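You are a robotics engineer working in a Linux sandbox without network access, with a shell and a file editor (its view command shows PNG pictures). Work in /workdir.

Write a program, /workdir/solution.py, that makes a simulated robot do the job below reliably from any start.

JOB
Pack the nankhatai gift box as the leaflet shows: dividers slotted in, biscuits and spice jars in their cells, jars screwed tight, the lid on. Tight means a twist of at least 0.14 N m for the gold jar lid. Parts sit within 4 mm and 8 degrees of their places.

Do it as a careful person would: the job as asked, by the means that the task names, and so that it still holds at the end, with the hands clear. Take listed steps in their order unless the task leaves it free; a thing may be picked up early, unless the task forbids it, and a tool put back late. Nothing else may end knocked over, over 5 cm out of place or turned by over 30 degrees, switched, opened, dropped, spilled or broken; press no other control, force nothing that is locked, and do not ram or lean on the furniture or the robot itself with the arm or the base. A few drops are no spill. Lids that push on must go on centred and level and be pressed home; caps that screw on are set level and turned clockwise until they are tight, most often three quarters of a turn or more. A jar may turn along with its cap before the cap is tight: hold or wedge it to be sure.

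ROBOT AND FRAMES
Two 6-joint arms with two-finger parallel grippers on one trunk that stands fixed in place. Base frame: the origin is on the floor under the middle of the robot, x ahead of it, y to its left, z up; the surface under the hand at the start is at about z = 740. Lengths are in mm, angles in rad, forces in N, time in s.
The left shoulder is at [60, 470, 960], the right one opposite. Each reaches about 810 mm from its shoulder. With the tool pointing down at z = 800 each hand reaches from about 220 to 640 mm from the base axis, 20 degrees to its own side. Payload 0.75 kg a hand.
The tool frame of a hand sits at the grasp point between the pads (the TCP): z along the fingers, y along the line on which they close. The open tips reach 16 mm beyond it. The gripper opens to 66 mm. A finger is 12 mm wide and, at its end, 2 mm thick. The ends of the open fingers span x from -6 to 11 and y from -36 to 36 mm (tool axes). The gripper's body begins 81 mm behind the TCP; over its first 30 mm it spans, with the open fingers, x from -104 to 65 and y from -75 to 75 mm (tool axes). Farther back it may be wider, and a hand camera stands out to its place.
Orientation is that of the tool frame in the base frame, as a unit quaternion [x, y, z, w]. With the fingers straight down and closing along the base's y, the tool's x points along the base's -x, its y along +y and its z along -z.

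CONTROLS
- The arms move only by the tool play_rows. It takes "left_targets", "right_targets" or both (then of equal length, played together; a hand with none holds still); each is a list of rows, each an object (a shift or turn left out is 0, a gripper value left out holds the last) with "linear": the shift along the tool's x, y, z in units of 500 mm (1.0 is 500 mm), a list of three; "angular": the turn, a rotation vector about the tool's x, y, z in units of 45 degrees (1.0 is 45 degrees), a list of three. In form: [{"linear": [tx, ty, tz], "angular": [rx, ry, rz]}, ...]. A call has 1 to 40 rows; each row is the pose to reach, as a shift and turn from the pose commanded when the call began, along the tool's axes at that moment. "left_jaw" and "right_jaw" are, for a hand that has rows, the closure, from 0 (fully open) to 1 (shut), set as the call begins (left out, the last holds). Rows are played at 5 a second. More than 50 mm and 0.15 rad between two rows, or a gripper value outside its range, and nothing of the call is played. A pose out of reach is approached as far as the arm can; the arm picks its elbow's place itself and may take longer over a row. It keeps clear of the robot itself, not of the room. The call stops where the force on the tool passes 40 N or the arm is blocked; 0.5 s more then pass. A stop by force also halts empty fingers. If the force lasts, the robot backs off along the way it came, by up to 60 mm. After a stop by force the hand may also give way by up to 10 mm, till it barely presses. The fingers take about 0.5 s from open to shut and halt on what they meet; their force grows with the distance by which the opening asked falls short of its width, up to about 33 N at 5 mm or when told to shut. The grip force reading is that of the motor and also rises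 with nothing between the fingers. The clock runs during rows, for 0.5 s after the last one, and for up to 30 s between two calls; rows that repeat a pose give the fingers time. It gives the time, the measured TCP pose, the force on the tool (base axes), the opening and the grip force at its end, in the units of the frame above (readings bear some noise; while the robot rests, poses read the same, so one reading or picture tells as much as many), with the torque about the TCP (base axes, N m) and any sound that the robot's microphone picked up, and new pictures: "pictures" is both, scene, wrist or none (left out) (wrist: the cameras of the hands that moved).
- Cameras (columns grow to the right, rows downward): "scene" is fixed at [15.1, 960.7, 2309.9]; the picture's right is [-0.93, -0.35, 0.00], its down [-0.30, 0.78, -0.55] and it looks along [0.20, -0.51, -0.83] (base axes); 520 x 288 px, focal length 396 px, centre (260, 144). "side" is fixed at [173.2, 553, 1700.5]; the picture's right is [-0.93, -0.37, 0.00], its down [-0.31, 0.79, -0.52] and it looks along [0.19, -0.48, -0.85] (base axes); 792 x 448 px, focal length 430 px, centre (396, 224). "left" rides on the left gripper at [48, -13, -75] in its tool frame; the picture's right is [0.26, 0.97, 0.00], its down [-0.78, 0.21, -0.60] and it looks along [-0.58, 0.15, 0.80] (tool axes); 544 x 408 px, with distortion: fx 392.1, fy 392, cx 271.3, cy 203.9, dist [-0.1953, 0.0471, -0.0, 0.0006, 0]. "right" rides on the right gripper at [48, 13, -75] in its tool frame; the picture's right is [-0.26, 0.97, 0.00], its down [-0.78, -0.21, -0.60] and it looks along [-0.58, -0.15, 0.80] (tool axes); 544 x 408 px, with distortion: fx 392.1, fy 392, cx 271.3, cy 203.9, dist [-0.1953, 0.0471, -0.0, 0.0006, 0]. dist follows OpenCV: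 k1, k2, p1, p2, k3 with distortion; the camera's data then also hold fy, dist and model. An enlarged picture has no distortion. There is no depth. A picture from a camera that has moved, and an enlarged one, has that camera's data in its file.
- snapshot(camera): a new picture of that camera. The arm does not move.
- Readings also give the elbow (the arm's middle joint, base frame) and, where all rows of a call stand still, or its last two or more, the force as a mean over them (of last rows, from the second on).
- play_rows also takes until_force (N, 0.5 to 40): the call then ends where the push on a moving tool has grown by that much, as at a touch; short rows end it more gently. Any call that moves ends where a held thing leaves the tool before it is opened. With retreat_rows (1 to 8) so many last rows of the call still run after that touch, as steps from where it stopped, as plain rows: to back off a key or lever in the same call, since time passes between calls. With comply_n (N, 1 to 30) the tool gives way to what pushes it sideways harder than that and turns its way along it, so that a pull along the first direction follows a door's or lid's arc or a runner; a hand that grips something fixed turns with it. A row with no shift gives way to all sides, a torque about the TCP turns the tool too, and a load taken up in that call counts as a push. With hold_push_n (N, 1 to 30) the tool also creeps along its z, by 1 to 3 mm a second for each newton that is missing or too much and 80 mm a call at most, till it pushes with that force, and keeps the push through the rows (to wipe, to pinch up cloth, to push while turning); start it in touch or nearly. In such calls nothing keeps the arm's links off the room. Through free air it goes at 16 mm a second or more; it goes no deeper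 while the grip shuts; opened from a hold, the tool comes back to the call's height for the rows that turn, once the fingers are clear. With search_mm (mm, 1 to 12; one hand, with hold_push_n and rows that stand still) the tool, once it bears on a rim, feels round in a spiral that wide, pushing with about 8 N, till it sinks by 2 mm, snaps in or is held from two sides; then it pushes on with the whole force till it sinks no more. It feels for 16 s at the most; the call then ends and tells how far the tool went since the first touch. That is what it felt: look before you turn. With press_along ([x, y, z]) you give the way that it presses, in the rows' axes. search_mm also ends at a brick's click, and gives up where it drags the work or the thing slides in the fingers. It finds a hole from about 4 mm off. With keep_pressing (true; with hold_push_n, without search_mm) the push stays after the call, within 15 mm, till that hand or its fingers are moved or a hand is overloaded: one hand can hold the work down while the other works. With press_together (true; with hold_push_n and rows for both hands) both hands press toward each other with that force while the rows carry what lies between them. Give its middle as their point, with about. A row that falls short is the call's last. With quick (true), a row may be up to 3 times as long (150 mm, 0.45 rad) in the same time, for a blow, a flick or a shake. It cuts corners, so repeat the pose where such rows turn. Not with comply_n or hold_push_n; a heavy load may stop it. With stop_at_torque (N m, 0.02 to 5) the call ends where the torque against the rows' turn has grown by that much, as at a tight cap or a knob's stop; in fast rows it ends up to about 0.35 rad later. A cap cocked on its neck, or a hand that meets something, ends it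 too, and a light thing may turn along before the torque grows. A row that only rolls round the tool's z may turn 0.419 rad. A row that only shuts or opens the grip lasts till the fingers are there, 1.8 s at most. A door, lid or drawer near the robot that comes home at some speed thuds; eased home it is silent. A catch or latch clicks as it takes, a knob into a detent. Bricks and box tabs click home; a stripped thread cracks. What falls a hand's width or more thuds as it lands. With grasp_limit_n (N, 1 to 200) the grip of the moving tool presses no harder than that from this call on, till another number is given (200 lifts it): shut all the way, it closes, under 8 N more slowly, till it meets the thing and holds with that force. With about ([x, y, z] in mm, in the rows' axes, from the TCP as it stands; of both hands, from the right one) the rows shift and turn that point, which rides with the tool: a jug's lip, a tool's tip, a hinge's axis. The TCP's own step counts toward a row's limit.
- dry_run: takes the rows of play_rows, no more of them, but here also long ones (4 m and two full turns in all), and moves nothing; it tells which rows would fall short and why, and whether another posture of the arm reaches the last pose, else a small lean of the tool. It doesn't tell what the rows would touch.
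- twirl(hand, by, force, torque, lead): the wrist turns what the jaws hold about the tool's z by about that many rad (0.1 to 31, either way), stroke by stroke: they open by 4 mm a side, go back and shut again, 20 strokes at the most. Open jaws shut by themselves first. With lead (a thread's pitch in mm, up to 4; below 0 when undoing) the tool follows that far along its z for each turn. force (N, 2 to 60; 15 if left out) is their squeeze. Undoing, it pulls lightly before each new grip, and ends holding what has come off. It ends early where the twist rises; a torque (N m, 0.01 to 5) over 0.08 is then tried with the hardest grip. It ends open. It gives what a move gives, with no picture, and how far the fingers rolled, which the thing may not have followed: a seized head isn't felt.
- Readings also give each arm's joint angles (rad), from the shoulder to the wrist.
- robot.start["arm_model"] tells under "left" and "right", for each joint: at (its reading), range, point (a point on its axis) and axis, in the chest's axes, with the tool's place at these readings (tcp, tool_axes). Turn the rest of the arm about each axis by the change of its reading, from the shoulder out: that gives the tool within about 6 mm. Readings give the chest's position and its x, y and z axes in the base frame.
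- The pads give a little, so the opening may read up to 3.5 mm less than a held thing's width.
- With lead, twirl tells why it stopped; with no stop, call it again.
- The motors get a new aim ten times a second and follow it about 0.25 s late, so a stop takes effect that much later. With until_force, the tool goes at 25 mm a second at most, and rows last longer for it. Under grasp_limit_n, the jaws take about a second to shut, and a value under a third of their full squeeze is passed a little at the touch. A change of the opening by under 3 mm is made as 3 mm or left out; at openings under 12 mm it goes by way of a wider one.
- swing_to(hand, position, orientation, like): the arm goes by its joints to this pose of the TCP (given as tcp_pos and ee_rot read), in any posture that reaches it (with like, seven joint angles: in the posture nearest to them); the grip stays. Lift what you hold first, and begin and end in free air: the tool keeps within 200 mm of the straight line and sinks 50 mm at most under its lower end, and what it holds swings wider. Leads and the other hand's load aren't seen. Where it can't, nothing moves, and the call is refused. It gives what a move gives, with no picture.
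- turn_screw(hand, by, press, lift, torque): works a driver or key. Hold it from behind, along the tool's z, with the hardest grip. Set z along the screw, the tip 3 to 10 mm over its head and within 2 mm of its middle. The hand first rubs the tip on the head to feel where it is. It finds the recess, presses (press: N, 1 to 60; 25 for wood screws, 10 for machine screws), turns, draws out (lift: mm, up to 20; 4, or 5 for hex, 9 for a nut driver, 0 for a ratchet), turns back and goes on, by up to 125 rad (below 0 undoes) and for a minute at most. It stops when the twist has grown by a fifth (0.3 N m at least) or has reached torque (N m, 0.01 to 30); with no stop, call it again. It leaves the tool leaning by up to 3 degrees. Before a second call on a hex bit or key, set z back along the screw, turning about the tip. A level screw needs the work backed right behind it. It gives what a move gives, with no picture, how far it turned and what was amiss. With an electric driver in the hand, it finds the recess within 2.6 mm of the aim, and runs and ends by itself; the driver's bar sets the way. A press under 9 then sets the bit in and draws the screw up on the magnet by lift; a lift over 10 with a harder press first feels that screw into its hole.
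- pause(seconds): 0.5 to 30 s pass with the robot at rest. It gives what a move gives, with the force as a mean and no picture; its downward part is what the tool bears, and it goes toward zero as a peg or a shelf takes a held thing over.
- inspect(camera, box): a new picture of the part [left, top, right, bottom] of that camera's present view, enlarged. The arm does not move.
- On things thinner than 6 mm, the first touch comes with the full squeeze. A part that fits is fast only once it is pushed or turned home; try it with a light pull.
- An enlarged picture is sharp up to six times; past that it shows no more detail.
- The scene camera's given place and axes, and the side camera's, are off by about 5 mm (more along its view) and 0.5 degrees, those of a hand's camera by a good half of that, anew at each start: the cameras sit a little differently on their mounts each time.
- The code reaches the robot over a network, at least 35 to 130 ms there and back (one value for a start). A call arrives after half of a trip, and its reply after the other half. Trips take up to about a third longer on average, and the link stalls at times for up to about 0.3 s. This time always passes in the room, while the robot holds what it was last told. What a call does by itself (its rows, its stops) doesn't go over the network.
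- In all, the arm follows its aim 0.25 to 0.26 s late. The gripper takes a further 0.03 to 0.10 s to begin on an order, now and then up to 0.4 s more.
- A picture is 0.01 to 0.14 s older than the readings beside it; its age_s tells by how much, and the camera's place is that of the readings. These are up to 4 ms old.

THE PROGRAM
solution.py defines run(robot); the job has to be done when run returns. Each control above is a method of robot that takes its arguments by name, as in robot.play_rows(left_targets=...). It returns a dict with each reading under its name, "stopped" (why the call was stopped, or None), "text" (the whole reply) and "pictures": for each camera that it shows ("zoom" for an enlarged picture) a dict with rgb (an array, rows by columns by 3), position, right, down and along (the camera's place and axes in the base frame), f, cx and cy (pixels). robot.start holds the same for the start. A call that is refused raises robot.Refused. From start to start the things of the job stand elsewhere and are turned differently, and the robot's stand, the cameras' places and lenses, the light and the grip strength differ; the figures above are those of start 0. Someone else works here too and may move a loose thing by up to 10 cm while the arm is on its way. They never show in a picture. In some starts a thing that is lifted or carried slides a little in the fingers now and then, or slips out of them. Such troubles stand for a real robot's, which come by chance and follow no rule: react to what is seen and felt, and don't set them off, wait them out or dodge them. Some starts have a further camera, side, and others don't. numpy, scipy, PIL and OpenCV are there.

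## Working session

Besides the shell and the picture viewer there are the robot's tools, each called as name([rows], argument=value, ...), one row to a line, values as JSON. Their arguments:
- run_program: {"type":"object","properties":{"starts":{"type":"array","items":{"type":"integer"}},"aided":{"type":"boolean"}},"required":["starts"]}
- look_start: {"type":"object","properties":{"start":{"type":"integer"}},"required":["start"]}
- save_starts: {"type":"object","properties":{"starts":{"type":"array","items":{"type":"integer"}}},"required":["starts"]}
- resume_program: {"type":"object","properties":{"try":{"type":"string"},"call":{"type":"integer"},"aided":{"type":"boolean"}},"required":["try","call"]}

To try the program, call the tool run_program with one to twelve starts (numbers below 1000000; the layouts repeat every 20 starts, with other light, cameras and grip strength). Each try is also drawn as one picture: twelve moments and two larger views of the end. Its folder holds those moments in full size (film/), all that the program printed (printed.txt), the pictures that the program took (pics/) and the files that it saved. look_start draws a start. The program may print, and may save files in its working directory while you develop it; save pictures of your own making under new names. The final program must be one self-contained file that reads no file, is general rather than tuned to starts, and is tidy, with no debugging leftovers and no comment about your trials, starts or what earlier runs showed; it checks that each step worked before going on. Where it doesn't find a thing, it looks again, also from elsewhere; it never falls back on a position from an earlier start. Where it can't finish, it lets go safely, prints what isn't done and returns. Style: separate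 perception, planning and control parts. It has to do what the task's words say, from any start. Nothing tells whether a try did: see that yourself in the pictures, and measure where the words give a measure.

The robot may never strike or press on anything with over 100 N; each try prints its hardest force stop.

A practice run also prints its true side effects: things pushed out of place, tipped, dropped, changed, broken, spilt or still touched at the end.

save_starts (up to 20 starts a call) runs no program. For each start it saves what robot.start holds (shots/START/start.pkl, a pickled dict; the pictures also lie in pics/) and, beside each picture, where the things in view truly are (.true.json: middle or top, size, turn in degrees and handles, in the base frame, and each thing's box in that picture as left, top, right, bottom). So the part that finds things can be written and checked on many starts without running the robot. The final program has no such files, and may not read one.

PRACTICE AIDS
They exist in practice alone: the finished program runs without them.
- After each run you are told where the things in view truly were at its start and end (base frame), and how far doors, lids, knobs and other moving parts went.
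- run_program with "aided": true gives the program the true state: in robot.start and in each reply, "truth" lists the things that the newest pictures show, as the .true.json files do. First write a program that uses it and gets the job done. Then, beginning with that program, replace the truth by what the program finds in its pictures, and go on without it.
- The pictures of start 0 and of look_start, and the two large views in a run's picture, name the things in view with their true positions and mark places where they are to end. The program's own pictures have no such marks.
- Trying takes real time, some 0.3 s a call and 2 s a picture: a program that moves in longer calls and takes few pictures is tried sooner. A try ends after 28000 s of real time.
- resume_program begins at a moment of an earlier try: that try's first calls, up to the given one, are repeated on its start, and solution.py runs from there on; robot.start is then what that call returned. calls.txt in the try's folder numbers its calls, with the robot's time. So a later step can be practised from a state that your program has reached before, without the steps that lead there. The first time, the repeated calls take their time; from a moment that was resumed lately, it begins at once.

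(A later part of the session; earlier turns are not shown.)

```bash
cd /workdir; cat src/a_geom.py src/b_vision.py
```

```text
"""Packs the nankhatai gift box in the order of its leaflet.

The hands calibrate themselves on the box, find the parts with their cameras,
and look at every part before, while and after they carry it.
Lengths are in mm; a pose is a 4 x 4 matrix in the base frame.
"""
import itertools
from contextlib import suppress
from dataclasses import dataclass, replace

import cv2
import numpy as np
from scipy import ndimage, sparse
from scipy.optimize import least_squares
from scipy.spatial import ConvexHull
from scipy.spatial.transform import Rotation

# =============================================================================
# Geometry
# =============================================================================

DEG = np.pi / 180
EX, EY, EZ = np.eye(3)


def turn(rotvec):
    return Rotation.from_rotvec(rotvec).as_matrix()


def rotvec(matrix):
    return Rotation.from_matrix(matrix[:3, :3]).as_rotvec()


def about(axis):
    """The function that gives the rotations about this axis for one angle or many."""
    cross = np.cross(np.eye(3), axis)
    square = cross @ cross

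    def rotation(angle):
        angle = np.asarray(angle, float)[..., None, None]
        return np.eye(3) + np.sin(angle) * cross + (1 - np.cos(angle)) * square
    return rotation


rot_x, rot_y, rot_z = map(about, np.eye(3))


def pose(position=(0, 0, 0), rotation=np.eye(3)):
    out = np.zeros(np.broadcast_shapes(np.shape(position)[:-1], rotation.shape[:-2]) + (4, 4))
    out[..., :3, :3], out[..., :3, 3], out[..., 3, 3] = rotation, position, 1
    return out


def flat_pose(x, y, z, yaw=0.0):
    return pose(np.stack(np.broadcast_arrays(x, y, z), -1), rot_z(yaw))


def inverse(a):
    return pose(-a[:3, :3].T @ a[:3, 3], a[:3, :3].T)


def apply(a, points):
    return np.asarray(points, float) @ a[:3, :3].T + a[:3, 3]


def apply_each(poses, points):
    return points @ np.swapaxes(poses[..., :3, :3], -1, -2) + poses[..., None, :3, 3]


def shifted(a, shift):
    return pose(a[..., :3, 3] + shift, a[..., :3, :3])


def nudged(a, step):
    """The pose shifted by step[:3] and turned about its own origin by step[3:] (base axes)."""
    return pose(a[:3, 3] + step[:3], turn(step[3:]) @ a[:3, :3])


def difference(a, b):
    """The step that nudges b to a."""
    return np.r_[a[:3, 3] - b[:3, 3], rotvec(a[:3, :3] @ b[:3, :3].T)]


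def is_slight(step, shift, angle):
    return norm(step[:3]) < shift and norm(step[3:]) < angle


def yaw_of(a):
    return np.arctan2(a[..., 1, 0] - a[..., 0, 1], a[..., 0, 0] + a[..., 1, 1])


def tilt_of(a):
    return np.arccos(np.minimum(1.0, abs(a[..., 2, 2])))


def facing_like(a, b):
    """The pose, or the same turned half round, whichever has its x axis nearer to that of b."""
    return a if a[:3, 0] @ b[:3, 0] >= 0 else a @ flat_pose(0, 0, 0, np.pi)


def wrapped(angle, period=2 * np.pi):
    return (angle + period / 2) % period - period / 2


def norm(v):
    return np.linalg.norm(v, axis=-1)


def unit(v):
    return v / np.maximum(norm(v), 1e-9)[..., None]


def grid(*axes):
    """Every combination of these values, one in each row."""
    return np.stack(np.meshgrid(*axes, indexing="ij"), -1).reshape(-1, len(axes)).astype(float)


def aligning(a, b):
    """The least rotation that takes the direction a to the direction b."""
    axis = np.cross(a, b)
    return turn(unit(axis) * np.arctan2(norm(axis), a @ b))


def orthonormal(matrix):
    u, _, v = np.linalg.svd(matrix)
    return u @ v


TOOL_DOWN = rot_y(np.pi)


class Kinematics:
    """Closed-form kinematics with the lengths of robot.start["arm_model"]; both arms' angles count the same way."""

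    def __init__(self, start, side):
        model = start["arm_model"][side]
        joints = np.any(model["axis"], 1)
        points = np.array(model["point"])[joints] + start["chest position"]
        sense = np.sign(model["axis"][0][2]) ** np.array([1, 0, 0, 1, 0, 1])
        self.limits = np.sort(np.array(model["range"])[joints] * sense[:, None], 1)
        self.shoulder = points[1]
        upper = points[2] - points[1]
        self.upper = norm(upper)
        self.crank = np.arctan2(norm(upper[:2]) * np.sign(upper[:2] @ (points[4] - points[1])[:2]),
                                upper[2]) - model["at"][1]
        self.fore = norm(points[4] - points[2])
        self.hand = norm(np.add(model["tcp"], start["chest position"]) - points[4])

    def forward(self, joints):
        q = np.moveaxis(joints, -1, 0)
        swing = rot_z(q[0])
        fore = swing @ rot_y(q[1] + q[2])
        tool = fore @ rot_z(q[3]) @ rot_y(q[4]) @ rot_z(q[5])
        upper = swing @ rot_y(q[1] + self.crank)
        return pose(self.shoulder + self.upper * upper[..., 2] + self.fore * fore[..., 2]
                    + self.hand * tool[..., 2], tool)

    def inverse(self, tool, least_bend=0.0):
        """Joint angles with the elbow up and the wrist bent down; past its reach the arm falls short."""
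        wrist = tool[..., :3, 3] - self.hand * tool[..., :3, 2] - self.shoulder
        heading = np.arctan2(wrist[..., 1], wrist[..., 0])
        bend = np.arccos(np.clip((norm(wrist) ** 2 - self.upper ** 2 - self.fore ** 2)
                                 / (2 * self.upper * self.fore), -1, np.cos(least_bend)))
        upper = (np.arctan2(norm(wrist[..., :2]), wrist[..., 2])
                 - np.arctan2(self.fore * np.sin(bend), self.upper + self.fore * np.cos(bend)))
        m = rot_y(-upper - bend) @ rot_z(-heading) @ tool[..., :3, :3]
        return np.stack([heading, upper - self.crank, bend + self.crank, np.arctan2(m[..., 1, 2], m[..., 0, 2]),
                         np.arccos(np.clip(m[..., 2, 2], -1, 1)), np.arctan2(m[..., 2, 1], -m[..., 2, 0])], -1)


# =============================================================================
# Perception: pictures and the fitting of outlines to them
# =============================================================================

def tones(rgb):
    """Redness, yellowness and brightness as logarithms: their steps don't depend on the light."""
    log = np.log(np.asarray(rgb, np.float32) + 4)
    return np.stack([log[..., 0] - log[..., 1], log[..., 1] - log[..., 2], log.mean(-1)], -1)


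def sample(image, pixels):
    grid = pixels.reshape(len(pixels), -1, 2).astype(np.float32)
    out = cv2.remap(image, grid, None, cv2.INTER_LINEAR, borderMode=cv2.BORDER_REPLICATE)
    return out.reshape(pixels.shape[:-1] + image.shape[2:])


class Picture:
    """A picture with the true pose of its camera and a mask of what the fingers hide."""

    def __init__(self, shot, camera, cast=np.zeros(3, np.float32)):
        self.camera = camera
        self.rgb = shot["rgb"].astype(np.float32)
        self.tones = tones(cv2.GaussianBlur(self.rgb, (0, 0), 0.7)) - cast
        self.size = np.array(self.rgb.shape[1::-1])
        self.focal = np.array([shot["f"], shot.get("fy", shot["f"])])
        self.centre = np.array([shot["cx"], shot["cy"]]) - 0.5
        self.dist = np.array(shot.get("dist", np.zeros(5)))
        self.hidden = np.zeros(self.rgb.shape[:2], np.uint8)

    def project(self, points):
        local = (np.asarray(points, float) - self.camera[:3, 3]) @ self.camera[:3, :3]
        flat = local[..., :2] / np.maximum(local[..., 2:], 1.0)
        x, y = flat[..., 0], flat[..., 1]
        k1, k2, p1, p2, k3 = self.dist
        r2 = np.minimum(x * x + y * y, 1.5)
        gain = 1 + r2 * (k1 + r2 * (k2 + r2 * k3))
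        bent = np.stack([x * gain + 2 * p1 * x * y + p2 * (r2 + 2 * x * x),
                         y * gain + 2 * p2 * x * y + p1 * (r2 + 2 * y * y)], -1)
        return bent * self.focal + self.centre

    def shows(self, pixels, margin=3):
        inside = np.all((pixels > margin) & (pixels < self.size - 1 - margin), -1)
        index = np.clip(pixels, 0, self.size - 1).astype(int)
        return inside & (self.hidden[index[..., 1], index[..., 0]] == 0)

    def hide(self, points, margin=3):
        """Masks the convex body with these corners."""
        hull = cv2.convexHull(np.clip(self.project(points), -4000, 4000).astype(np.int32))
        cv2.fillConvexPoly(self.hidden, hull, 1)
        cv2.polylines(self.hidden, [hull], True, 1, 2 * margin)


ANY = np.zeros(3)
ROUGHNESS = 0.45
RADIAL = np.array([rot_z(angle)[:, 0] for angle in np.arange(48) * np.pi / 24])


class Outline:
    """Points on a part's visible edges, in its own frame.

    Each has the edge's direction, the way across it and the step in tones that is
    expected that way (zero where any step will do).
    """

    def __init__(self, spacing=6.0):
        self.rows, self.spacing = [], np.clip(spacing, 2.0, 6.0)

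    def add(self, points, along, across, step):
        self.rows.append(np.stack(np.broadcast_arrays(points, along, across, step), 1).astype(float))

    def line(self, a, b, across, step, spacing=None, along=None):
        count = max(2, int(round(norm(b - a) / (spacing or self.spacing))))
        points = a + np.outer((np.arange(count) + 0.5) / count, b - a)
        self.add(points, unit(b - a if along is None else along), across, step)

    def ring(self, radius, height, step, keep=slice(None)):
        """A level circle; keep picks some of its points."""
        self.add(radius * RADIAL[keep] + height * EZ, np.cross(EZ, RADIAL[keep]), RADIAL[keep], step)

    def contour(self, eye, core, first, second, rounding):
        """What stands out against the background of a rounded edge between two square faces."""
        core, first, second = np.broadcast_arrays(core, first, second)
        along = np.cross(first, second)
        normal = unit(np.cross(along, core - eye))
        a, b = (normal * first).sum(1), (normal * second).sum(1)
        keep = a * b > 0
        normal = (normal * np.sign(a)[:, None])[keep]
        self.add(core[keep] + rounding * normal, along[keep], normal, ANY)

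    def include(self, outline, at, eye):
        """Adds the outline of another part that has this pose in this one's frame."""
        self.add(*outline(apply(inverse(at), eye)).arrays(at))

    def arrays(self, part_pose):
        rows = np.concatenate(self.rows)
        rotation = part_pose[:3, :3].T
        return apply(part_pose, rows[:, 0]), rows[:, 1] @ rotation, rows[:, 2] @ rotation, rows[:, 3]


@dataclass
class Block:
    """A cuboid, with rounded upright edges, that stands for a thing in checks of sight and clearance."""
    pose: np.ndarray
    half: np.ndarray
    rounding: float = 0.0

    def cuts(self, eye, points):
        """Which lines of sight from the eye to the points pass through the block."""
        local = inverse(self.pose)
        start = apply(local, eye)
        way = apply(local, points) - start
        way = np.where(abs(way) < 1e-6, 1e-6, way)
        a, b = (-self.half - start) / way, (self.half - start) / way
        enter, leave = np.minimum(a, b).max(1), np.maximum(a, b).min(1)
        return (enter < leave) & (leave > 0) & (enter < 1 - 1.0 / norm(way))

    def aside(self, points):
        """How far the points lie beside the block, whatever their height; below 0 within it."""
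        flat = abs((points - self.pose[:3, 3]) @ self.pose[:3, :2]) - self.half[:2] + self.rounding
        return norm(np.maximum(flat, 0)) + np.minimum(flat.max(-1), 0) - self.rounding

    def distance(self, points):
        side, above = self.aside(points), abs((points - self.pose[:3, 3]) @ self.pose[:3, 2]) - self.half[2]
        return np.hypot(np.maximum(side, 0), np.maximum(above, 0)) + np.minimum(np.maximum(side, above), 0)

    def faces(self, spacing):
        """Points all over its top and its bottom."""
        xs, ys = (np.linspace(-half, half, int(2 * half / spacing) + 2) for half in self.half[:2])
        return apply(self.pose, grid(xs, ys, (-self.half[2], self.half[2])))


def find_edges(picture, pixels, normals, steps, reach):
    """Distance along each normal to the best edge within reach pixels, and whether there is one."""
    offsets = np.arange(-reach - 3, reach + 3.01, 0.5)
    sideways = np.stack([normals[:, 1], -normals[:, 0]], 1)
    grid = (pixels[:, None, None] + offsets[None, :, None, None] * normals[:, None, None]
            + np.array([-1, 0, 1])[None, None, :, None] * sideways[:, None, None])
    profile = sample(picture.tones, grid).mean(2)
    change = profile[:, 6:] - profile[:, :-6]
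    size = (steps ** 2).sum(1)[:, None]
    strength = np.where(size > 0, (change * steps[:, None]).sum(2) / np.maximum(size, 1e-6),
                        norm(change * [3.5, 3.5, 2.5]))[:, 3:-3]
    near = offsets[6:-6]
    peak = strength >= ndimage.maximum_filter1d(strength, 5, axis=1)
    best = (np.minimum(strength, 1.2) * peak * (1 - 0.4 * (near / (reach + 1)) ** 2)).argmax(1)
    rows = np.arange(len(pixels))
    colours = sample(picture.rgb, grid).mean(2)[rows[:, None], best[:, None] + np.arange(1, 12)]
    span = colours[:, -1] - colours[:, 0]
    mix = ((colours - colours[:, :1]) * span[:, None]).sum(2) / ((span ** 2).sum(1)[:, None] + 1e-6)
    distance = near[best] + 2.75 - 0.5 * np.clip(mix, 0, 1).sum(1)
    found = (strength[rows, best] > 0.3) & picture.shows(pixels + distance[:, None] * normals, 2)
    return distance, found


@dataclass
class Fit:
    """A part's fitted pose, the information behind it and how much of its outline matched."""
    pose: np.ndarray
    information: np.ndarray
    matched: int
    seen: int
    weakest: float  # the share that matched among the edges across the level direction in which it is least

    @property
    def share(self):
        return self.matched / max(self.seen, 1)

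    @property
    def merit(self):
        return self.matched * self.share

    def good(self, share, count):
        return self.share >= share and self.matched >= count


def edge_equations(picture, outline, part_pose, reach, blocks):
    """Linear equations for the nudge that lays the outline on the picture's edges, and which have found an edge.

    Their unit, and that of reach, is a pixel or the outlines' own roughness, whichever is larger.
    """
    eye = picture.camera[:3, 3]
    points, along, across, steps = outline(apply(inverse(part_pose), eye)).arrays(part_pose)
    pixels = picture.project(points)
    seen = picture.shows(pixels)
    for block in blocks:
        seen &= ~block.cuts(eye, points)
    if not seen.any():
        return np.zeros((0, 6)), np.zeros(0), np.zeros(0, bool)
    points, along, across, steps, pixels = (a[seen] for a in (points, along, across, steps, pixels))
    slope = (picture.project(points[:, None] + 0.1 * np.eye(3)) - pixels[:, None]) * 10
    tangent = unit(np.einsum("ni,nij->nj", along, slope))
    normals = np.stack([-tangent[:, 1], tangent[:, 0]], 1)
    normals *= np.where(np.einsum("ni,nij,nj->n", across, slope, normals) < 0, -1, 1)[:, None]
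    grain = max(1.0, ROUGHNESS * picture.focal[0] / np.median(norm(points - eye)))
    distance, found = find_edges(picture, pixels, normals, steps, round(reach * grain))
    gain = np.einsum("nij,nj->ni", slope, normals) / grain
    return np.hstack([gain, np.cross(points - part_pose[:3, 3], gain)]), distance / grain, found


def fit_outline(pictures, outline, guess, spread, reaches=(10, 6, 3, 2), blocks=(), start=None, axes=np.eye(3)):
    """Fits a part's pose to pictures. spread (mm, rad, along these axes) says how far it may be from the guess."""
    frame = np.kron(np.eye(2), axes)
    prior = frame / np.square(spread) @ frame.T
    current = guess if start is None else start
    for reach in reaches:
        parts = [edge_equations(p, outline, current, reach, blocks) for p in pictures]
        gain, distance, found = map(np.concatenate, zip(*parts))
        off, step = difference(current, guess), np.zeros(6)
        for scale in np.geomspace(reach, max(0.5, reach / 6), 6):
            weight = found / (1 + ((distance - gain @ step) / scale) ** 2) / max(1.0, scale ** 2)
            information = (gain.T * weight) @ gain
            step = np.linalg.solve(information + prior, (gain.T * weight) @ distance - prior @ off)
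        current = nudged(current, step)
    matches, ways = found & (abs(distance - gain @ step) < 1.2), unit(gain[:, :2])
    shares = np.linalg.eigvals(np.linalg.solve(ways.T @ ways + 2 * np.eye(2), ways[matches].T @ ways[matches]))
    return Fit(current, information, int(matches.sum()), len(found), shares.real.min())
```

```bash
cd /workdir; cat src/c_parts.py src/d_find.py
```

```text
# =============================================================================
# Perception: the shapes of the parts (each part's origin is the middle of its foot)
# =============================================================================

TABLE = 740.0
BOX_FOOT = np.array([106.0, 98.5])      # half sizes; x is the box's long way
BOX_OUTER = np.array([100.5, 93.0])
BOX_INNER = np.array([92.5, 85.0])
BOX_FLOOR, BOX_RIM = 6.3, 27.0
GROOVE_AT = np.array([31.25, 28.75])
GROOVE_HALF = 1.65

GOLD, WOOD, WHITE, RED = np.array([[0.13, 0.69, 0], [0.24, 0.37, 0], [0, 0.09, 0], [1.3, -0.1, 0]])
DARKER = np.array([0, 0, -0.35])


def walls():
    """For each side of a rectangle: its axis, its outward normal and its direction."""
    return [(axis, sign * np.eye(3)[axis], np.eye(3)[1 - axis]) for axis in (0, 1) for sign in (1, -1)]


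def box_outline(eye):
    out = Outline(norm(eye) / 45)
    for axis, normal, along in walls():
        inner, outer, foot, groove = BOX_INNER[axis], BOX_OUTER[axis], BOX_FOOT[axis], GROOVE_AT[1 - axis]
        side = eye @ normal

        def edge(offset, height, a, b, across, step):
            base = offset * normal + height * EZ
            out.line(base + a * along, base + b * along, across, step)

        end = BOX_INNER[1 - axis] - 3
        for a, b in ((-end, -groove - 5), (5 - groove, groove - 5), (groove + 5, end)):
            edge(inner, BOX_FLOOR if side < inner else BOX_RIM, a, b, -normal, WHITE - GOLD)
            if side < inner - 25:
                edge(inner, BOX_RIM, a, b, -normal - EZ, DARKER)
        end = BOX_OUTER[1 - axis] - 2
        covered = (outer - side) * (BOX_RIM - BOX_FLOOR) / max(eye[2] - BOX_RIM, 1.0)
        if side > outer:
            edge(outer, BOX_FLOOR, -end, end, normal, RED - GOLD)
        elif covered < foot - outer - 2:
            edge(outer, BOX_RIM, -end, end, normal, RED - GOLD)
        elif covered > foot - outer + 1:
            edge(outer, BOX_RIM, -end, end, normal, WOOD - GOLD)
        if side > outer + 25:
            edge(outer, BOX_RIM, -end, end, normal - EZ, DARKER)
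        if side < inner - 25:
            for at, lip in itertools.product((-groove, groove), (-1, 1)):
                base = inner * normal + (at + lip * GROOVE_HALF) * along
                out.line(base + (BOX_FLOOR + 2) * EZ, base + (BOX_RIM - 4) * EZ, -lip * along, DARKER, 2.5)
    return out


DIVIDER_HALF, DIVIDER_TOP = 1.25, 21.0


def divider_outline(eye, length, notch_at, notches_up):
    """The long edges and, where the face is seen, the ends and the notches' lips (sought lengthwise)."""
    out = Outline(norm(eye) / 45)
    side, end = np.copysign(1, eye[1]) * EY, length / 2
    near, far, top = side * DIVIDER_HALF, -side * DIVIDER_HALF, DIVIDER_TOP * EZ
    for a, b in ((4 - end, -notch_at - 5), (5 - notch_at, notch_at - 5), (notch_at + 5, end - 4)):
        out.line(a * EX + far + top, b * EX + far + top, EZ - side, ANY)
        out.line(a * EX + near + top, b * EX + near + top, side - EZ, DARKER)
        out.line(a * EX + near, b * EX + near, side - EZ, ANY)
    for sign in (-1, 1) if abs(eye[1]) > 0.22 * eye[2] else ():
        base = sign * end * EX + (far if sign * eye[0] > end else near)
        out.line(base + 4 * EZ, base + 17 * EZ, sign * EX, ANY, 1.5, np.cross(EX, eye))
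        for lip in (-1, 1):
            base = (sign * notch_at + lip * GROOVE_HALF) * EX + near + (12 if notches_up else 4) * EZ
            out.line(base, base + 5 * EZ, -lip * EX, ANY, 1.5, np.cross(EX, eye))
    return out


JAR_HALF, JAR_SHOULDER, JAR_TOP, JAR_DISC = 23.0, 30.0, 44.0, 14.5
FILL_HALF, FILL_TOP, FILL_ROUNDING = 20.6, 28.0, 2.5


def filling_outline(eye, neck_radius, neck_heights):
    """The spice that fills a jar's body, where the neck doesn't hide it and the glass doesn't bend the view."""
    out = Outline()
    half, high = FILL_HALF - FILL_ROUNDING, FILL_TOP - FILL_ROUNDING
    for normal in RADIAL[::12]:
        along = np.cross(EZ, normal)
        top = half * normal + np.outer(np.arange(-15, 16, 3), along) + high * EZ
        passing = [norm((top + FILL_ROUNDING * normal + (eye - top) * (z - high) / (eye[2] - high))[:, :2])
                   for z in neck_heights]
        out.contour(eye, top[np.min(passing, 0) > neck_radius + 1], normal, EZ, FILL_ROUNDING)
        if 0 < eye @ normal - half < 0.4 * (eye[2] - high):
            out.add(top + 3.7 * normal + FILL_ROUNDING * EZ, along, normal, ANY)
        if norm(eye[:2]) > 0.4 * eye[2]:
            corner = half * (normal + along) + np.outer(np.linspace(12, high - 1, 5), EZ)
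            out.contour(eye, corner, normal, along, FILL_ROUNDING)
    return out


def jar_outline(eye):
    out = filling_outline(eye, JAR_DISC, [JAR_TOP - 2])
    out.ring(JAR_DISC, JAR_TOP, ANY)
    return out


CAP_RADIUS, CAP_BEVEL, CAP_TOP = 21.0, 11.1, 12.0
CAP_SET_ON, CAP_TIGHT = 37.7, 35.5      # the height of the cap's foot on its jar


def cap_outline(eye):
    out = Outline()
    near = RADIAL @ eye > CAP_RADIUS + 0.2 * eye[2]
    out.ring(CAP_RADIUS - 0.1, CAP_BEVEL, ANY, ~near)
    out.ring(CAP_RADIUS, CAP_BEVEL, DARKER, near)
    out.ring(CAP_RADIUS, 0.3, ANY, near)
    return out


def capped_jar_outline(eye, height):
    out = filling_outline(eye, CAP_RADIUS, [height, height + CAP_TOP])
    out.include(cap_outline, pose(height * EZ), eye)
    return out


CASE_RADIUS, CASE_INSIDE, CASE_FOOT, CASE_RIM, BISCUIT_TOP = 24.5, 23.4, 21.2, 20.7, 33.0
DOME, DOME_MIDDLE = np.array([21.8, 21.8, 14.0]), 20.0 * EZ


def biscuit_outline(eye):
    """The biscuit's dome, the rim of its paper case beyond a dark gap, and the case's foot."""
    out = Outline()
    sight = (eye - DOME_MIDDLE) / DOME
    axis, near = unit(sight), 1 / norm(sight)
    first = unit(np.cross(axis, EX + 0.1 * EY))
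    radial = RADIAL[:, :2] @ [first, np.cross(axis, first)]
    points = (near * axis + np.sqrt(1 - near ** 2) * radial) * DOME + DOME_MIDDLE
    at_rim = norm((points + (eye - points) * ((CASE_RIM - points[:, 2:]) / (eye[2] - points[:, 2:])))[:, :2])
    for keep, step in ((at_rim < CASE_INSIDE - 0.5, DARKER),
                       ((at_rim > CASE_INSIDE + 1.5) & (points[:, 2] > CASE_RIM), ANY)):
        out.add(points[keep], unit(np.cross(axis, radial) * DOME)[keep], unit(radial / DOME)[keep], step)
    rim = (CASE_INSIDE * RADIAL + CASE_RIM * EZ - DOME_MIDDLE) / DOME
    way = unit(sight - rim)
    nearest = np.maximum(-(rim * way).sum(1), 0)[:, None]
    out.ring(CASE_INSIDE, CASE_RIM, -DARKER, norm(rim + nearest * way) > 1.04)
    out.ring(CASE_FOOT, 0, ANY, RADIAL @ eye > CASE_FOOT + 0.35 * eye[2])
    return out


LID_HALF, LID_WINDOW = np.array([105.5, 98.0]), np.array([79.5, 72.0])
LID_WALL, LID_TOP = 3.8, 55.0
KNOB_RADIUS, KNOB_TOP = 12.0, 76.0
REDDER = np.array([0.9, -0.1, 0])


def lid_outline(eye):
    out = Outline(norm(eye) / 60)
    for axis, normal, along in walls():
        def edge(offset, height, end, across, step):
            base = offset * normal + height * EZ
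            out.line(base - end * along, base + end * along, across, step)

        outer, end = LID_HALF[axis], LID_HALF[1 - axis] - 4
        if eye @ normal > outer:
            edge(outer, 0, end, normal - EZ, -REDDER)
        else:
            edge(outer, LID_TOP, end, normal, -REDDER)
        if eye @ normal > outer + 25:
            edge(outer, LID_TOP, end, normal - EZ, DARKER)
        if eye @ normal > -LID_WINDOW[axis]:
            edge(LID_WINDOW[axis], LID_TOP, LID_WINDOW[1 - axis] - 4, normal, REDDER)
        foot = (outer - LID_WALL) * normal + np.outer(np.arange(-90, 91, 1.5 * out.spacing), along)
        at_window = foot + (eye - foot) * LID_TOP / eye[2]
        out.add(foot[np.all(abs(at_window[:, :2]) < LID_WINDOW - 2, 1)], along, normal, ANY)
    out.ring(KNOB_RADIUS - 2, KNOB_TOP, ANY, slice(0, None, 2))
    return out


FINGER = np.array([[16, -3, 9, 2], [-50, -29, 29, 28], [-70, -22, 22, 24]])   # z; back, front, thickness
PAD, PAD_HALF = np.array([2.0, 0, 10]), 6.0     # the middle of the fingers' ends, in the tool frame
FINGER_END = PAD + PAD_HALF * EZ


def finger_points(gap, sign, levels=FINGER[:, 0], across=2):
    """Points on one finger, a wedge that widens from its tip, in the tool frame."""
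    sections = [[np.interp(-z, -FINGER[:, 0], column) for column in FINGER.T] for z in levels]
    return np.vstack([grid(np.linspace(back, front, across), sign * (gap / 2 + np.array([0, thickness])), [z])
                      for z, back, front, thickness in sections])


@dataclass(eq=False)
class Shape:
    outline: callable
    solids: list    # (half sizes, foot, top, rounding) of the blocks that it fills
    middle: float   # the height at which its colour is seen
    turns: int      # how many ways round it looks the same
    proof: float    # the share of its outline that has to match before it counts as found

    @property
    def top(self):
        return self.solids[-1][2]

    @property
    def alike(self):
        """The turns that leave it looking the same."""
        return flat_pose(0, 0, 0, np.arange(self.turns) * 2 * np.pi / self.turns)

    def is_clear(self, fit):
        return fit.good(min(self.proof, 0.55), 15)

    def blocks(self, at):
        return [Block(at @ pose((0, 0, (foot + top) / 2)), np.r_[half, (top - foot) / 2], rounding)
                for half, foot, top, rounding in self.solids]

    def screens(self, at):
        """What of it may hide an edge from a camera; a divider is too thin and the lid has a window."""
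        return [] if self.turns == 2 else self.blocks(at)


def disc(radius, foot, top):
    return (radius, radius), foot, top, radius


def divider_shape(length, notch_at, notches_up):
    return Shape(lambda eye: divider_outline(eye, length, notch_at, notches_up),
                 [((length / 2, DIVIDER_HALF), 0, DIVIDER_TOP, 0)], 14, 2, 0.62)


def capped_jar_shape(height):
    return Shape(lambda eye: capped_jar_outline(eye, height),
                 [JAR.solids[0], disc(CAP_RADIUS, height, height + CAP_TOP)], 35, 4, 0.5)


LONG, SHORT = divider_shape(192, GROOVE_AT[0], True), divider_shape(177, GROOVE_AT[1], False)
DIVIDERS = LONG, SHORT
JAR = Shape(jar_outline, [((JAR_HALF, JAR_HALF), 0, JAR_SHOULDER, 3), disc(18, JAR_SHOULDER, JAR_TOP)], 35, 4, 0.5)
CLOSED_JAR, TIGHT_JAR = capped_jar_shape(CAP_SET_ON), capped_jar_shape(CAP_TIGHT)
CAP = Shape(cap_outline, [disc(CAP_RADIUS, 0, CAP_TOP)], CAP_TOP, 24, 0.6)
BISCUIT = Shape(biscuit_outline, [disc(CASE_RADIUS, 0, 24), disc(17, 24, BISCUIT_TOP)], 24, 24, 0.4)
LID = Shape(lid_outline, [(LID_HALF, 0, LID_TOP, 0), disc(KNOB_RADIUS, LID_TOP, KNOB_TOP)], LID_TOP, 2, 0.55)


def box_blocks(box):
    thickness = BOX_OUTER - BOX_INNER
    blocks = [Block(box @ pose(BOX_FLOOR / 2 * EZ), np.r_[BOX_FOOT, BOX_FLOOR / 2])]
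    for axis, normal, along in walls():
        half = abs(normal) * thickness[axis] / 2 + along * BOX_OUTER[1 - axis] + BOX_RIM / 2 * EZ
        blocks.append(Block(box @ pose(normal * (BOX_OUTER[axis] - thickness[axis] / 2) + BOX_RIM / 2 * EZ), half))
    return blocks


@dataclass(eq=False)
class Colour:
    tones: list     # one or more looks
    spread: tuple

    def likeness(self, values):
        return np.exp(-0.5 * np.min([(((values - look) / self.spread) ** 2).sum(-1) for look in self.tones], 0))


@dataclass(eq=False)
class Kind:
    name: str
    shape: Shape
    colour: Colour


LONG_DIVIDER = Kind("long divider", LONG, Colour([(0.13, 0.65, -0.7)], (0.15, 0.3, 0.8)))
SHORT_DIVIDER = Kind("short divider", SHORT, Colour([(0, 0.05, -0.5)], (0.12, 0.13, 0.8)))
SAFFRON = Kind("saffron jar", JAR, Colour([(0.6, 0.42, -0.62)], (0.16, 0.16, 0.5)))
PISTACHIO = Kind("pistachio jar", JAR, Colour([(-0.18, 0.56, -0.58)], (0.1, 0.2, 0.5)))
CLOVE = Kind("clove jar", JAR, Colour([(0.05, 0.04, -1.02)], (0.06, 0.09, 0.4)))
JAR_CAP = Kind("jar lid", CAP, Colour([(0.14, 0.74, -0.38), (0.06, 0.58, -0.1), (0, 0.38, 0.08)], (0.06, 0.12, 0.3)))
COCOA = Kind("cocoa biscuit", BISCUIT, Colour([(0.28, 0.22, -1.1)], (0.07, 0.1, 0.4)))
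ROSE = Kind("rose biscuit", BISCUIT, Colour([(0.31, 0.02, -0.4), (0.16, 0.1, -0.1)], (0.07, 0.08, 0.35)))
CARDAMOM = Kind("cardamom biscuit", BISCUIT, Colour([(0.13, 0.47, -0.4), (0.03, 0.5, -0.15)], (0.045, 0.08, 0.3)))
BOX_LID = Kind("box lid", LID, Colour([(1.1, -0.1, -1.2)], (0.5, 0.3, 0.8)))

MAT = 8.0
TABLE_TOP = Colour([(0.15, 0.31, -0.25)], (0.06, 0.07, 0.4))
MATS = Colour([(-0.31, -0.26, -0.65)], (0.13, 0.14, 0.5)), Colour([(-0.06, -0.02, -0.88)], (0.045, 0.06, 0.3))
PAPER = Colour([(0, 0.05, -0.1)], (0.06, 0.08, 0.3))
EMPTY_CELL = Colour([(0, 0.1, -0.3)], (0.06, 0.08, 0.3))


# =============================================================================
# Perception: finding things on the table
# =============================================================================

WORK_AREA = np.array([[180.0, -680.0], [820.0, 680.0]])
UPRIGHT = [8, 8, 1.5, 0.003, 0.003, 0.15]
LEANING = [8, 8, 5, 0.2, 0.2, 0.2]


class TopView:
    """An area seen from straight above at one height, put together from pictures."""

    def __init__(self, pictures, height, area=WORK_AREA, step=2.0):
        self.step = step
        xs, ys = (np.arange(low, high, step) for low, high in area.T)
        self.points = np.stack(np.broadcast_arrays(xs[:, None], ys[None], height), -1)
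        total, weights = np.zeros(self.points.shape, np.float32), np.zeros(self.points.shape[:2], np.float32)
        for picture in pictures:
            pixels = picture.project(self.points)
            steepness = unit(picture.camera[:3, 3] - self.points)[..., 2]
            weight = (picture.shows(pixels) & (steepness > 0.45)) * steepness ** 5
            total += sample(picture.tones, pixels) * weight[..., None]
            weights += weight
        self.tones, self.seen = total / np.maximum(weights, 1e-6)[..., None], (weights > 0).astype(np.float32)

    def stencil(self, radius):
        """Offsets (x, y) of the cells of a square stencil."""
        line = np.arange(-(radius // self.step), radius // self.step + 1) * self.step
        return np.stack(np.broadcast_arrays(line[:, None], line[None]), -1)

    def mean(self, values, mask, least=0.4):
        """The mean of the values under the mask, at each place; nan where too little is seen."""
        mask = mask.astype(np.float32) / mask.sum()
        total, seen = (cv2.filter2D(v, -1, mask, borderType=cv2.BORDER_CONSTANT)
                       for v in (values.astype(np.float32) * self.seen, self.seen))
        return np.where(seen > least, total / np.maximum(seen, least), np.nan)

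    def peaks(self, scores, yaws, least, apart):
        """Poses at the local maxima of the scores (one map for each yaw), the best first."""
        scores = np.nan_to_num(scores, nan=-9)
        score = scores.max(0)
        top = ndimage.maximum_filter(score, int(2 * apart / self.step) + 1)
        cells = sorted(map(tuple, np.argwhere((score >= top) & (score > least))), key=lambda cell: -score[cell])
        return [flat_pose(*self.points[cell], yaws[scores[:, cell[0], cell[1]].argmax()]) for cell in cells]

    def patches(self, mask, least):
        """The points of each patch of the mask with at least this area, the largest first."""
        labels, count = ndimage.label(ndimage.binary_opening(mask & (self.seen > 0), iterations=2))
        sizes = np.bincount(labels.ravel())[1:] * self.step ** 2
        return [self.points[labels == index + 1] for index in np.argsort(-sizes) if sizes[index] > least]


def area_around(point, radius):
    return point[:2] + np.array([[-radius], [radius]])


def disc_spots(view, colour):
    """Where a disc of this colour stands out."""
    like, away = colour.likeness(view.tones), norm(view.stencil(40))
    around = np.nan_to_num(view.mean(like, (away > 29) & (away < 39), 0.1))
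    return view.peaks([view.mean(like, away < 18) - around], [0.0], 0.25, 30)


def bar_spots(view, colour, length):
    """Where a thin bar of this colour stands out."""
    like, offsets, yaws, scores = colour.likeness(view.tones), view.stencil(110), np.arange(0, 180, 3) * DEG, []
    for yaw in yaws:
        along, across = np.moveaxis(abs(offsets @ rot_z(yaw)[:2, :2]), -1, 0)
        bar = (along < length / 2) & (across < 3)
        around = (along < length / 2 + 12) & (across < 22) & ((across > 14) | (along > length / 2))
        scores.append(view.mean(like, bar) - view.mean(like, around))
    return view.peaks(scores, yaws, 0.15, 12)


def frame_spots(view, values, outer, inner):
    """Where a rectangular frame stands out in these values."""
    offsets, yaws, scores = view.stencil(norm(outer + 30)), np.arange(0, 180, 6) * DEG, []
    for yaw in yaws:
        local = abs(offsets @ rot_z(yaw)[:2, :2])
        beyond, within = (local - outer).max(-1), (local - inner).max(-1)
        frame, inside, outside = (view.mean(values, mask) for mask in (
            (beyond < 0) & (within > 0), within < -18, (beyond > 15) & (beyond < 30)))
        scores.append(frame - np.maximum(inside, outside))
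    return view.peaks(scores, yaws, 0.05, 40)[:3]


def best_fit(pictures, outline, guesses, spread, reaches, blocks=()):
    fits = [fit_outline(pictures, outline, guess, spread, reaches, blocks) for guess in guesses]
    merits = [fit.merit / (1 + ((fit.pose - guess)[2, 3] / 25) ** 2) for fit, guess in zip(fits, guesses)]
    return fits[int(np.argmax(merits))] if fits else None


def search_box(picture, spread, like):
    """The box, wherever the picture shows it, facing about like this pose; or None."""
    view = TopView([picture], TABLE + BOX_RIM, step=2.5)
    guesses = [spot @ flat_pose(0, 0, -BOX_RIM, quarter) for quarter in (0, np.pi / 2)
               for spot in frame_spots(view, view.tones[..., 1], BOX_OUTER, BOX_INNER)]
    guesses = [facing_like(guess, like) for guess in guesses]
    fit = best_fit([picture], box_outline, guesses, spread, (16, 12, 8, 5, 3, 2))
    return fit if fit and fit.good(0.4, 60) else None


def fit_box(picture, spread, guess):
    """The empty box near a rough guess, or None. A wall may catch on a wrong edge, so starts from around are tried."""
    fit = fit_outline([picture], box_outline, guess, spread, (30, 20, 12, 6, 3, 2))
    if not fit.good(0.6, 80):
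        fit = search_box(picture, spread, guess)
    steps = np.kron([[1], [-1]], np.diag([7, 7, 12, 0.04, 0.04, 0.04]))
    for _ in range(2):
        if fit and fit.share < 0.9:
            others = [fit_outline([picture], box_outline, fit.pose @ nudged(np.eye(4), step), spread, (14, 8, 5, 3, 2))
                      for step in steps]
            fit = max([fit] + others, key=lambda candidate: candidate.merit)
    return fit if fit and fit.good(0.6, 80) else None


def floor_colours(picture, box):
    """The colours of the empty box's white floor."""
    pixels = picture.project(apply(box, grid(range(-60, 61, 10), range(-55, 56, 10), [BOX_FLOOR])))
    return sample(picture.rgb, pixels[None])[0][picture.shows(pixels)]


def cast_of(whites):
    """A camera's colour cast and brightness, from those of these colours of a white thing that aren't overexposed."""
    peaks = whites.max(1)
    return np.median(tones(whites[peaks <= max(245, np.percentile(peaks, 1))]), 0) - WHITE


def spots_of(kind, pictures, area=WORK_AREA):
    """Rough poses of the middles of things that may be of this kind."""
    view = TopView(pictures, TABLE + 0.75 * MAT + kind.shape.middle, area)
    if kind.shape is LID:
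        return frame_spots(view, kind.colour.likeness(view.tones), LID_HALF, LID_WINDOW)
    if kind.shape in DIVIDERS:
        return bar_spots(view, kind.colour, 2 * kind.shape.solids[0][0][0])
    return disc_spots(view, kind.colour)


def clearest(pictures, point, count):
    """The pictures that show the surroundings of this point best."""
    around = point + 22 * RADIAL[::4]
    worth = [picture.shows(picture.project(around)).mean() ** 3 * unit(picture.camera[:3, 3] - point)[2]
             for picture in pictures]
    return [pictures[index] for index in np.argsort(worth)[::-1][:count] if worth[index] > 0.05]


def fit_resting(pictures, shape, spot, supports, blocks):
    """The pose of a thing whose middle is near this spot. It stands at one of these heights, unless it plainly leans."""
    foot, reaches = pose(-shape.middle * EZ), (10, 6, 3, 2)
    if shape in DIVIDERS:
        guess = spot @ foot
        for way in (0.7 * EY, EX):
            guesses = [guess @ pose(shift * way) for shift in (0, -3, 3, -6, 6, -9, 9, -13, 13, -17, 17)]
            fit = best_fit(pictures, shape.outline, guesses, UPRIGHT, reaches[1:], blocks)
            guess = fit.pose
        return fit
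    spots = [spot @ flat_pose(0, 0, 0, yaw * DEG) for yaw in {4: (0, 30, 60), 2: (0, 90)}.get(shape.turns, (0,))]
    leans = [0 * EX] + ([] if shape is LID else list(0.28 * RADIAL[::8]))
    guesses = [nudged(at, np.r_[0, 0, 0, lean]) @ foot for at in spots for lean in leans]
    leaning = best_fit(pictures, shape.outline, guesses, LEANING, reaches, blocks)
    guesses = [flat_pose(*at[:2, 3], height, yaw_of(at))
               for at in spots + [leaning.pose @ inverse(foot)] for height in supports]
    upright = best_fit(pictures, shape.outline, guesses, UPRIGHT, reaches, blocks)
    return leaning if leaning.merit > (1.05 if len(supports) > 1 else 1.3) * upright.merit else upright


def squared_up(picture, jar):
    """A capped jar's pose, turned so that the edges in its glass and its filling run along its sides."""
    line, eye = np.arange(-23.5, 23.6, 0.5), picture.camera[:3, 3]
    square = grid(line, line, [JAR_SHOULDER - 1]).reshape(len(line), -1, 3)
    near_sides = (abs(line[1:-1, None]) > 15) & (abs(line) < 21)

    def straightness(at):
        points = apply(at, square)
        pixels, total = picture.project(points), 0.0
        seen, values = picture.shows(pixels), sample(picture.tones, pixels)
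        for height in jar[2, 3] + CAP_TIGHT + np.array([0, CAP_TOP]):
            passing = points + (eye - points) * (height - points[..., 2:]) / (eye[2] - points[..., 2:])
            seen &= norm(passing[..., :2] - jar[:2, 3]) > CAP_RADIUS + 1.5
        for rows, mask in ((values, seen), (values.swapaxes(0, 1), seen.T)):
            steps, counts = rows[2:] - rows[:-2], mask[2:] & mask[:-2] & near_sides
            steps *= (counts / (norm(steps) + 0.05))[..., None]
            total += (norm(steps.sum(1)) ** 2 / (counts.sum(1) + 10)).sum()
        return total

    return max(jar @ flat_pose(0, 0, 0, np.array(sorted(range(-24, 25), key=abs)) * DEG), key=straightness)


def block_around(points, height):
    """The smallest block on the table that holds these points."""
    centre, size, angle = cv2.minAreaRect(points[:, :2].astype(np.float32))
    return Block(flat_pose(*centre, TABLE + height / 2, angle * DEG), np.r_[np.add(size, 3), height] / 2)


def find_surroundings(pictures, box):
    """The table's edges (as half planes), and blocks for the mats and the leaflet."""
    view = TopView(pictures, TABLE + 3)
    wood = np.vstack(view.patches(TABLE_TOP.likeness(view.tones) > 0.3, 6000) + [box_blocks(box)[0].faces(300)])
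    edges = ConvexHull(wood[:, :2]).equations
    beyond, free = beyond_table(edges, view.points), box_blocks(box)[0].aside(view.points) > 5
    blocks = []
    for colour, height, overhang in ((MATS[0], MAT, 30), (MATS[1], MAT, 0), (PAPER, 300, -10)):
        patches = view.patches(free & (beyond < overhang) & (colour.likeness(view.tones) > 0.3), 1500)
        if patches:
            near = [patch for patch in patches if norm(patch.mean(0) - patches[0].mean(0)) < 250]
            blocks.append(block_around(np.vstack(near), height))
            free &= blocks[-1].aside(view.points) > 15
    return edges, blocks


def beyond_table(edges, points):
    return (points[..., :2] @ edges[:, :2].T + edges[:, 2]).max(-1)
```

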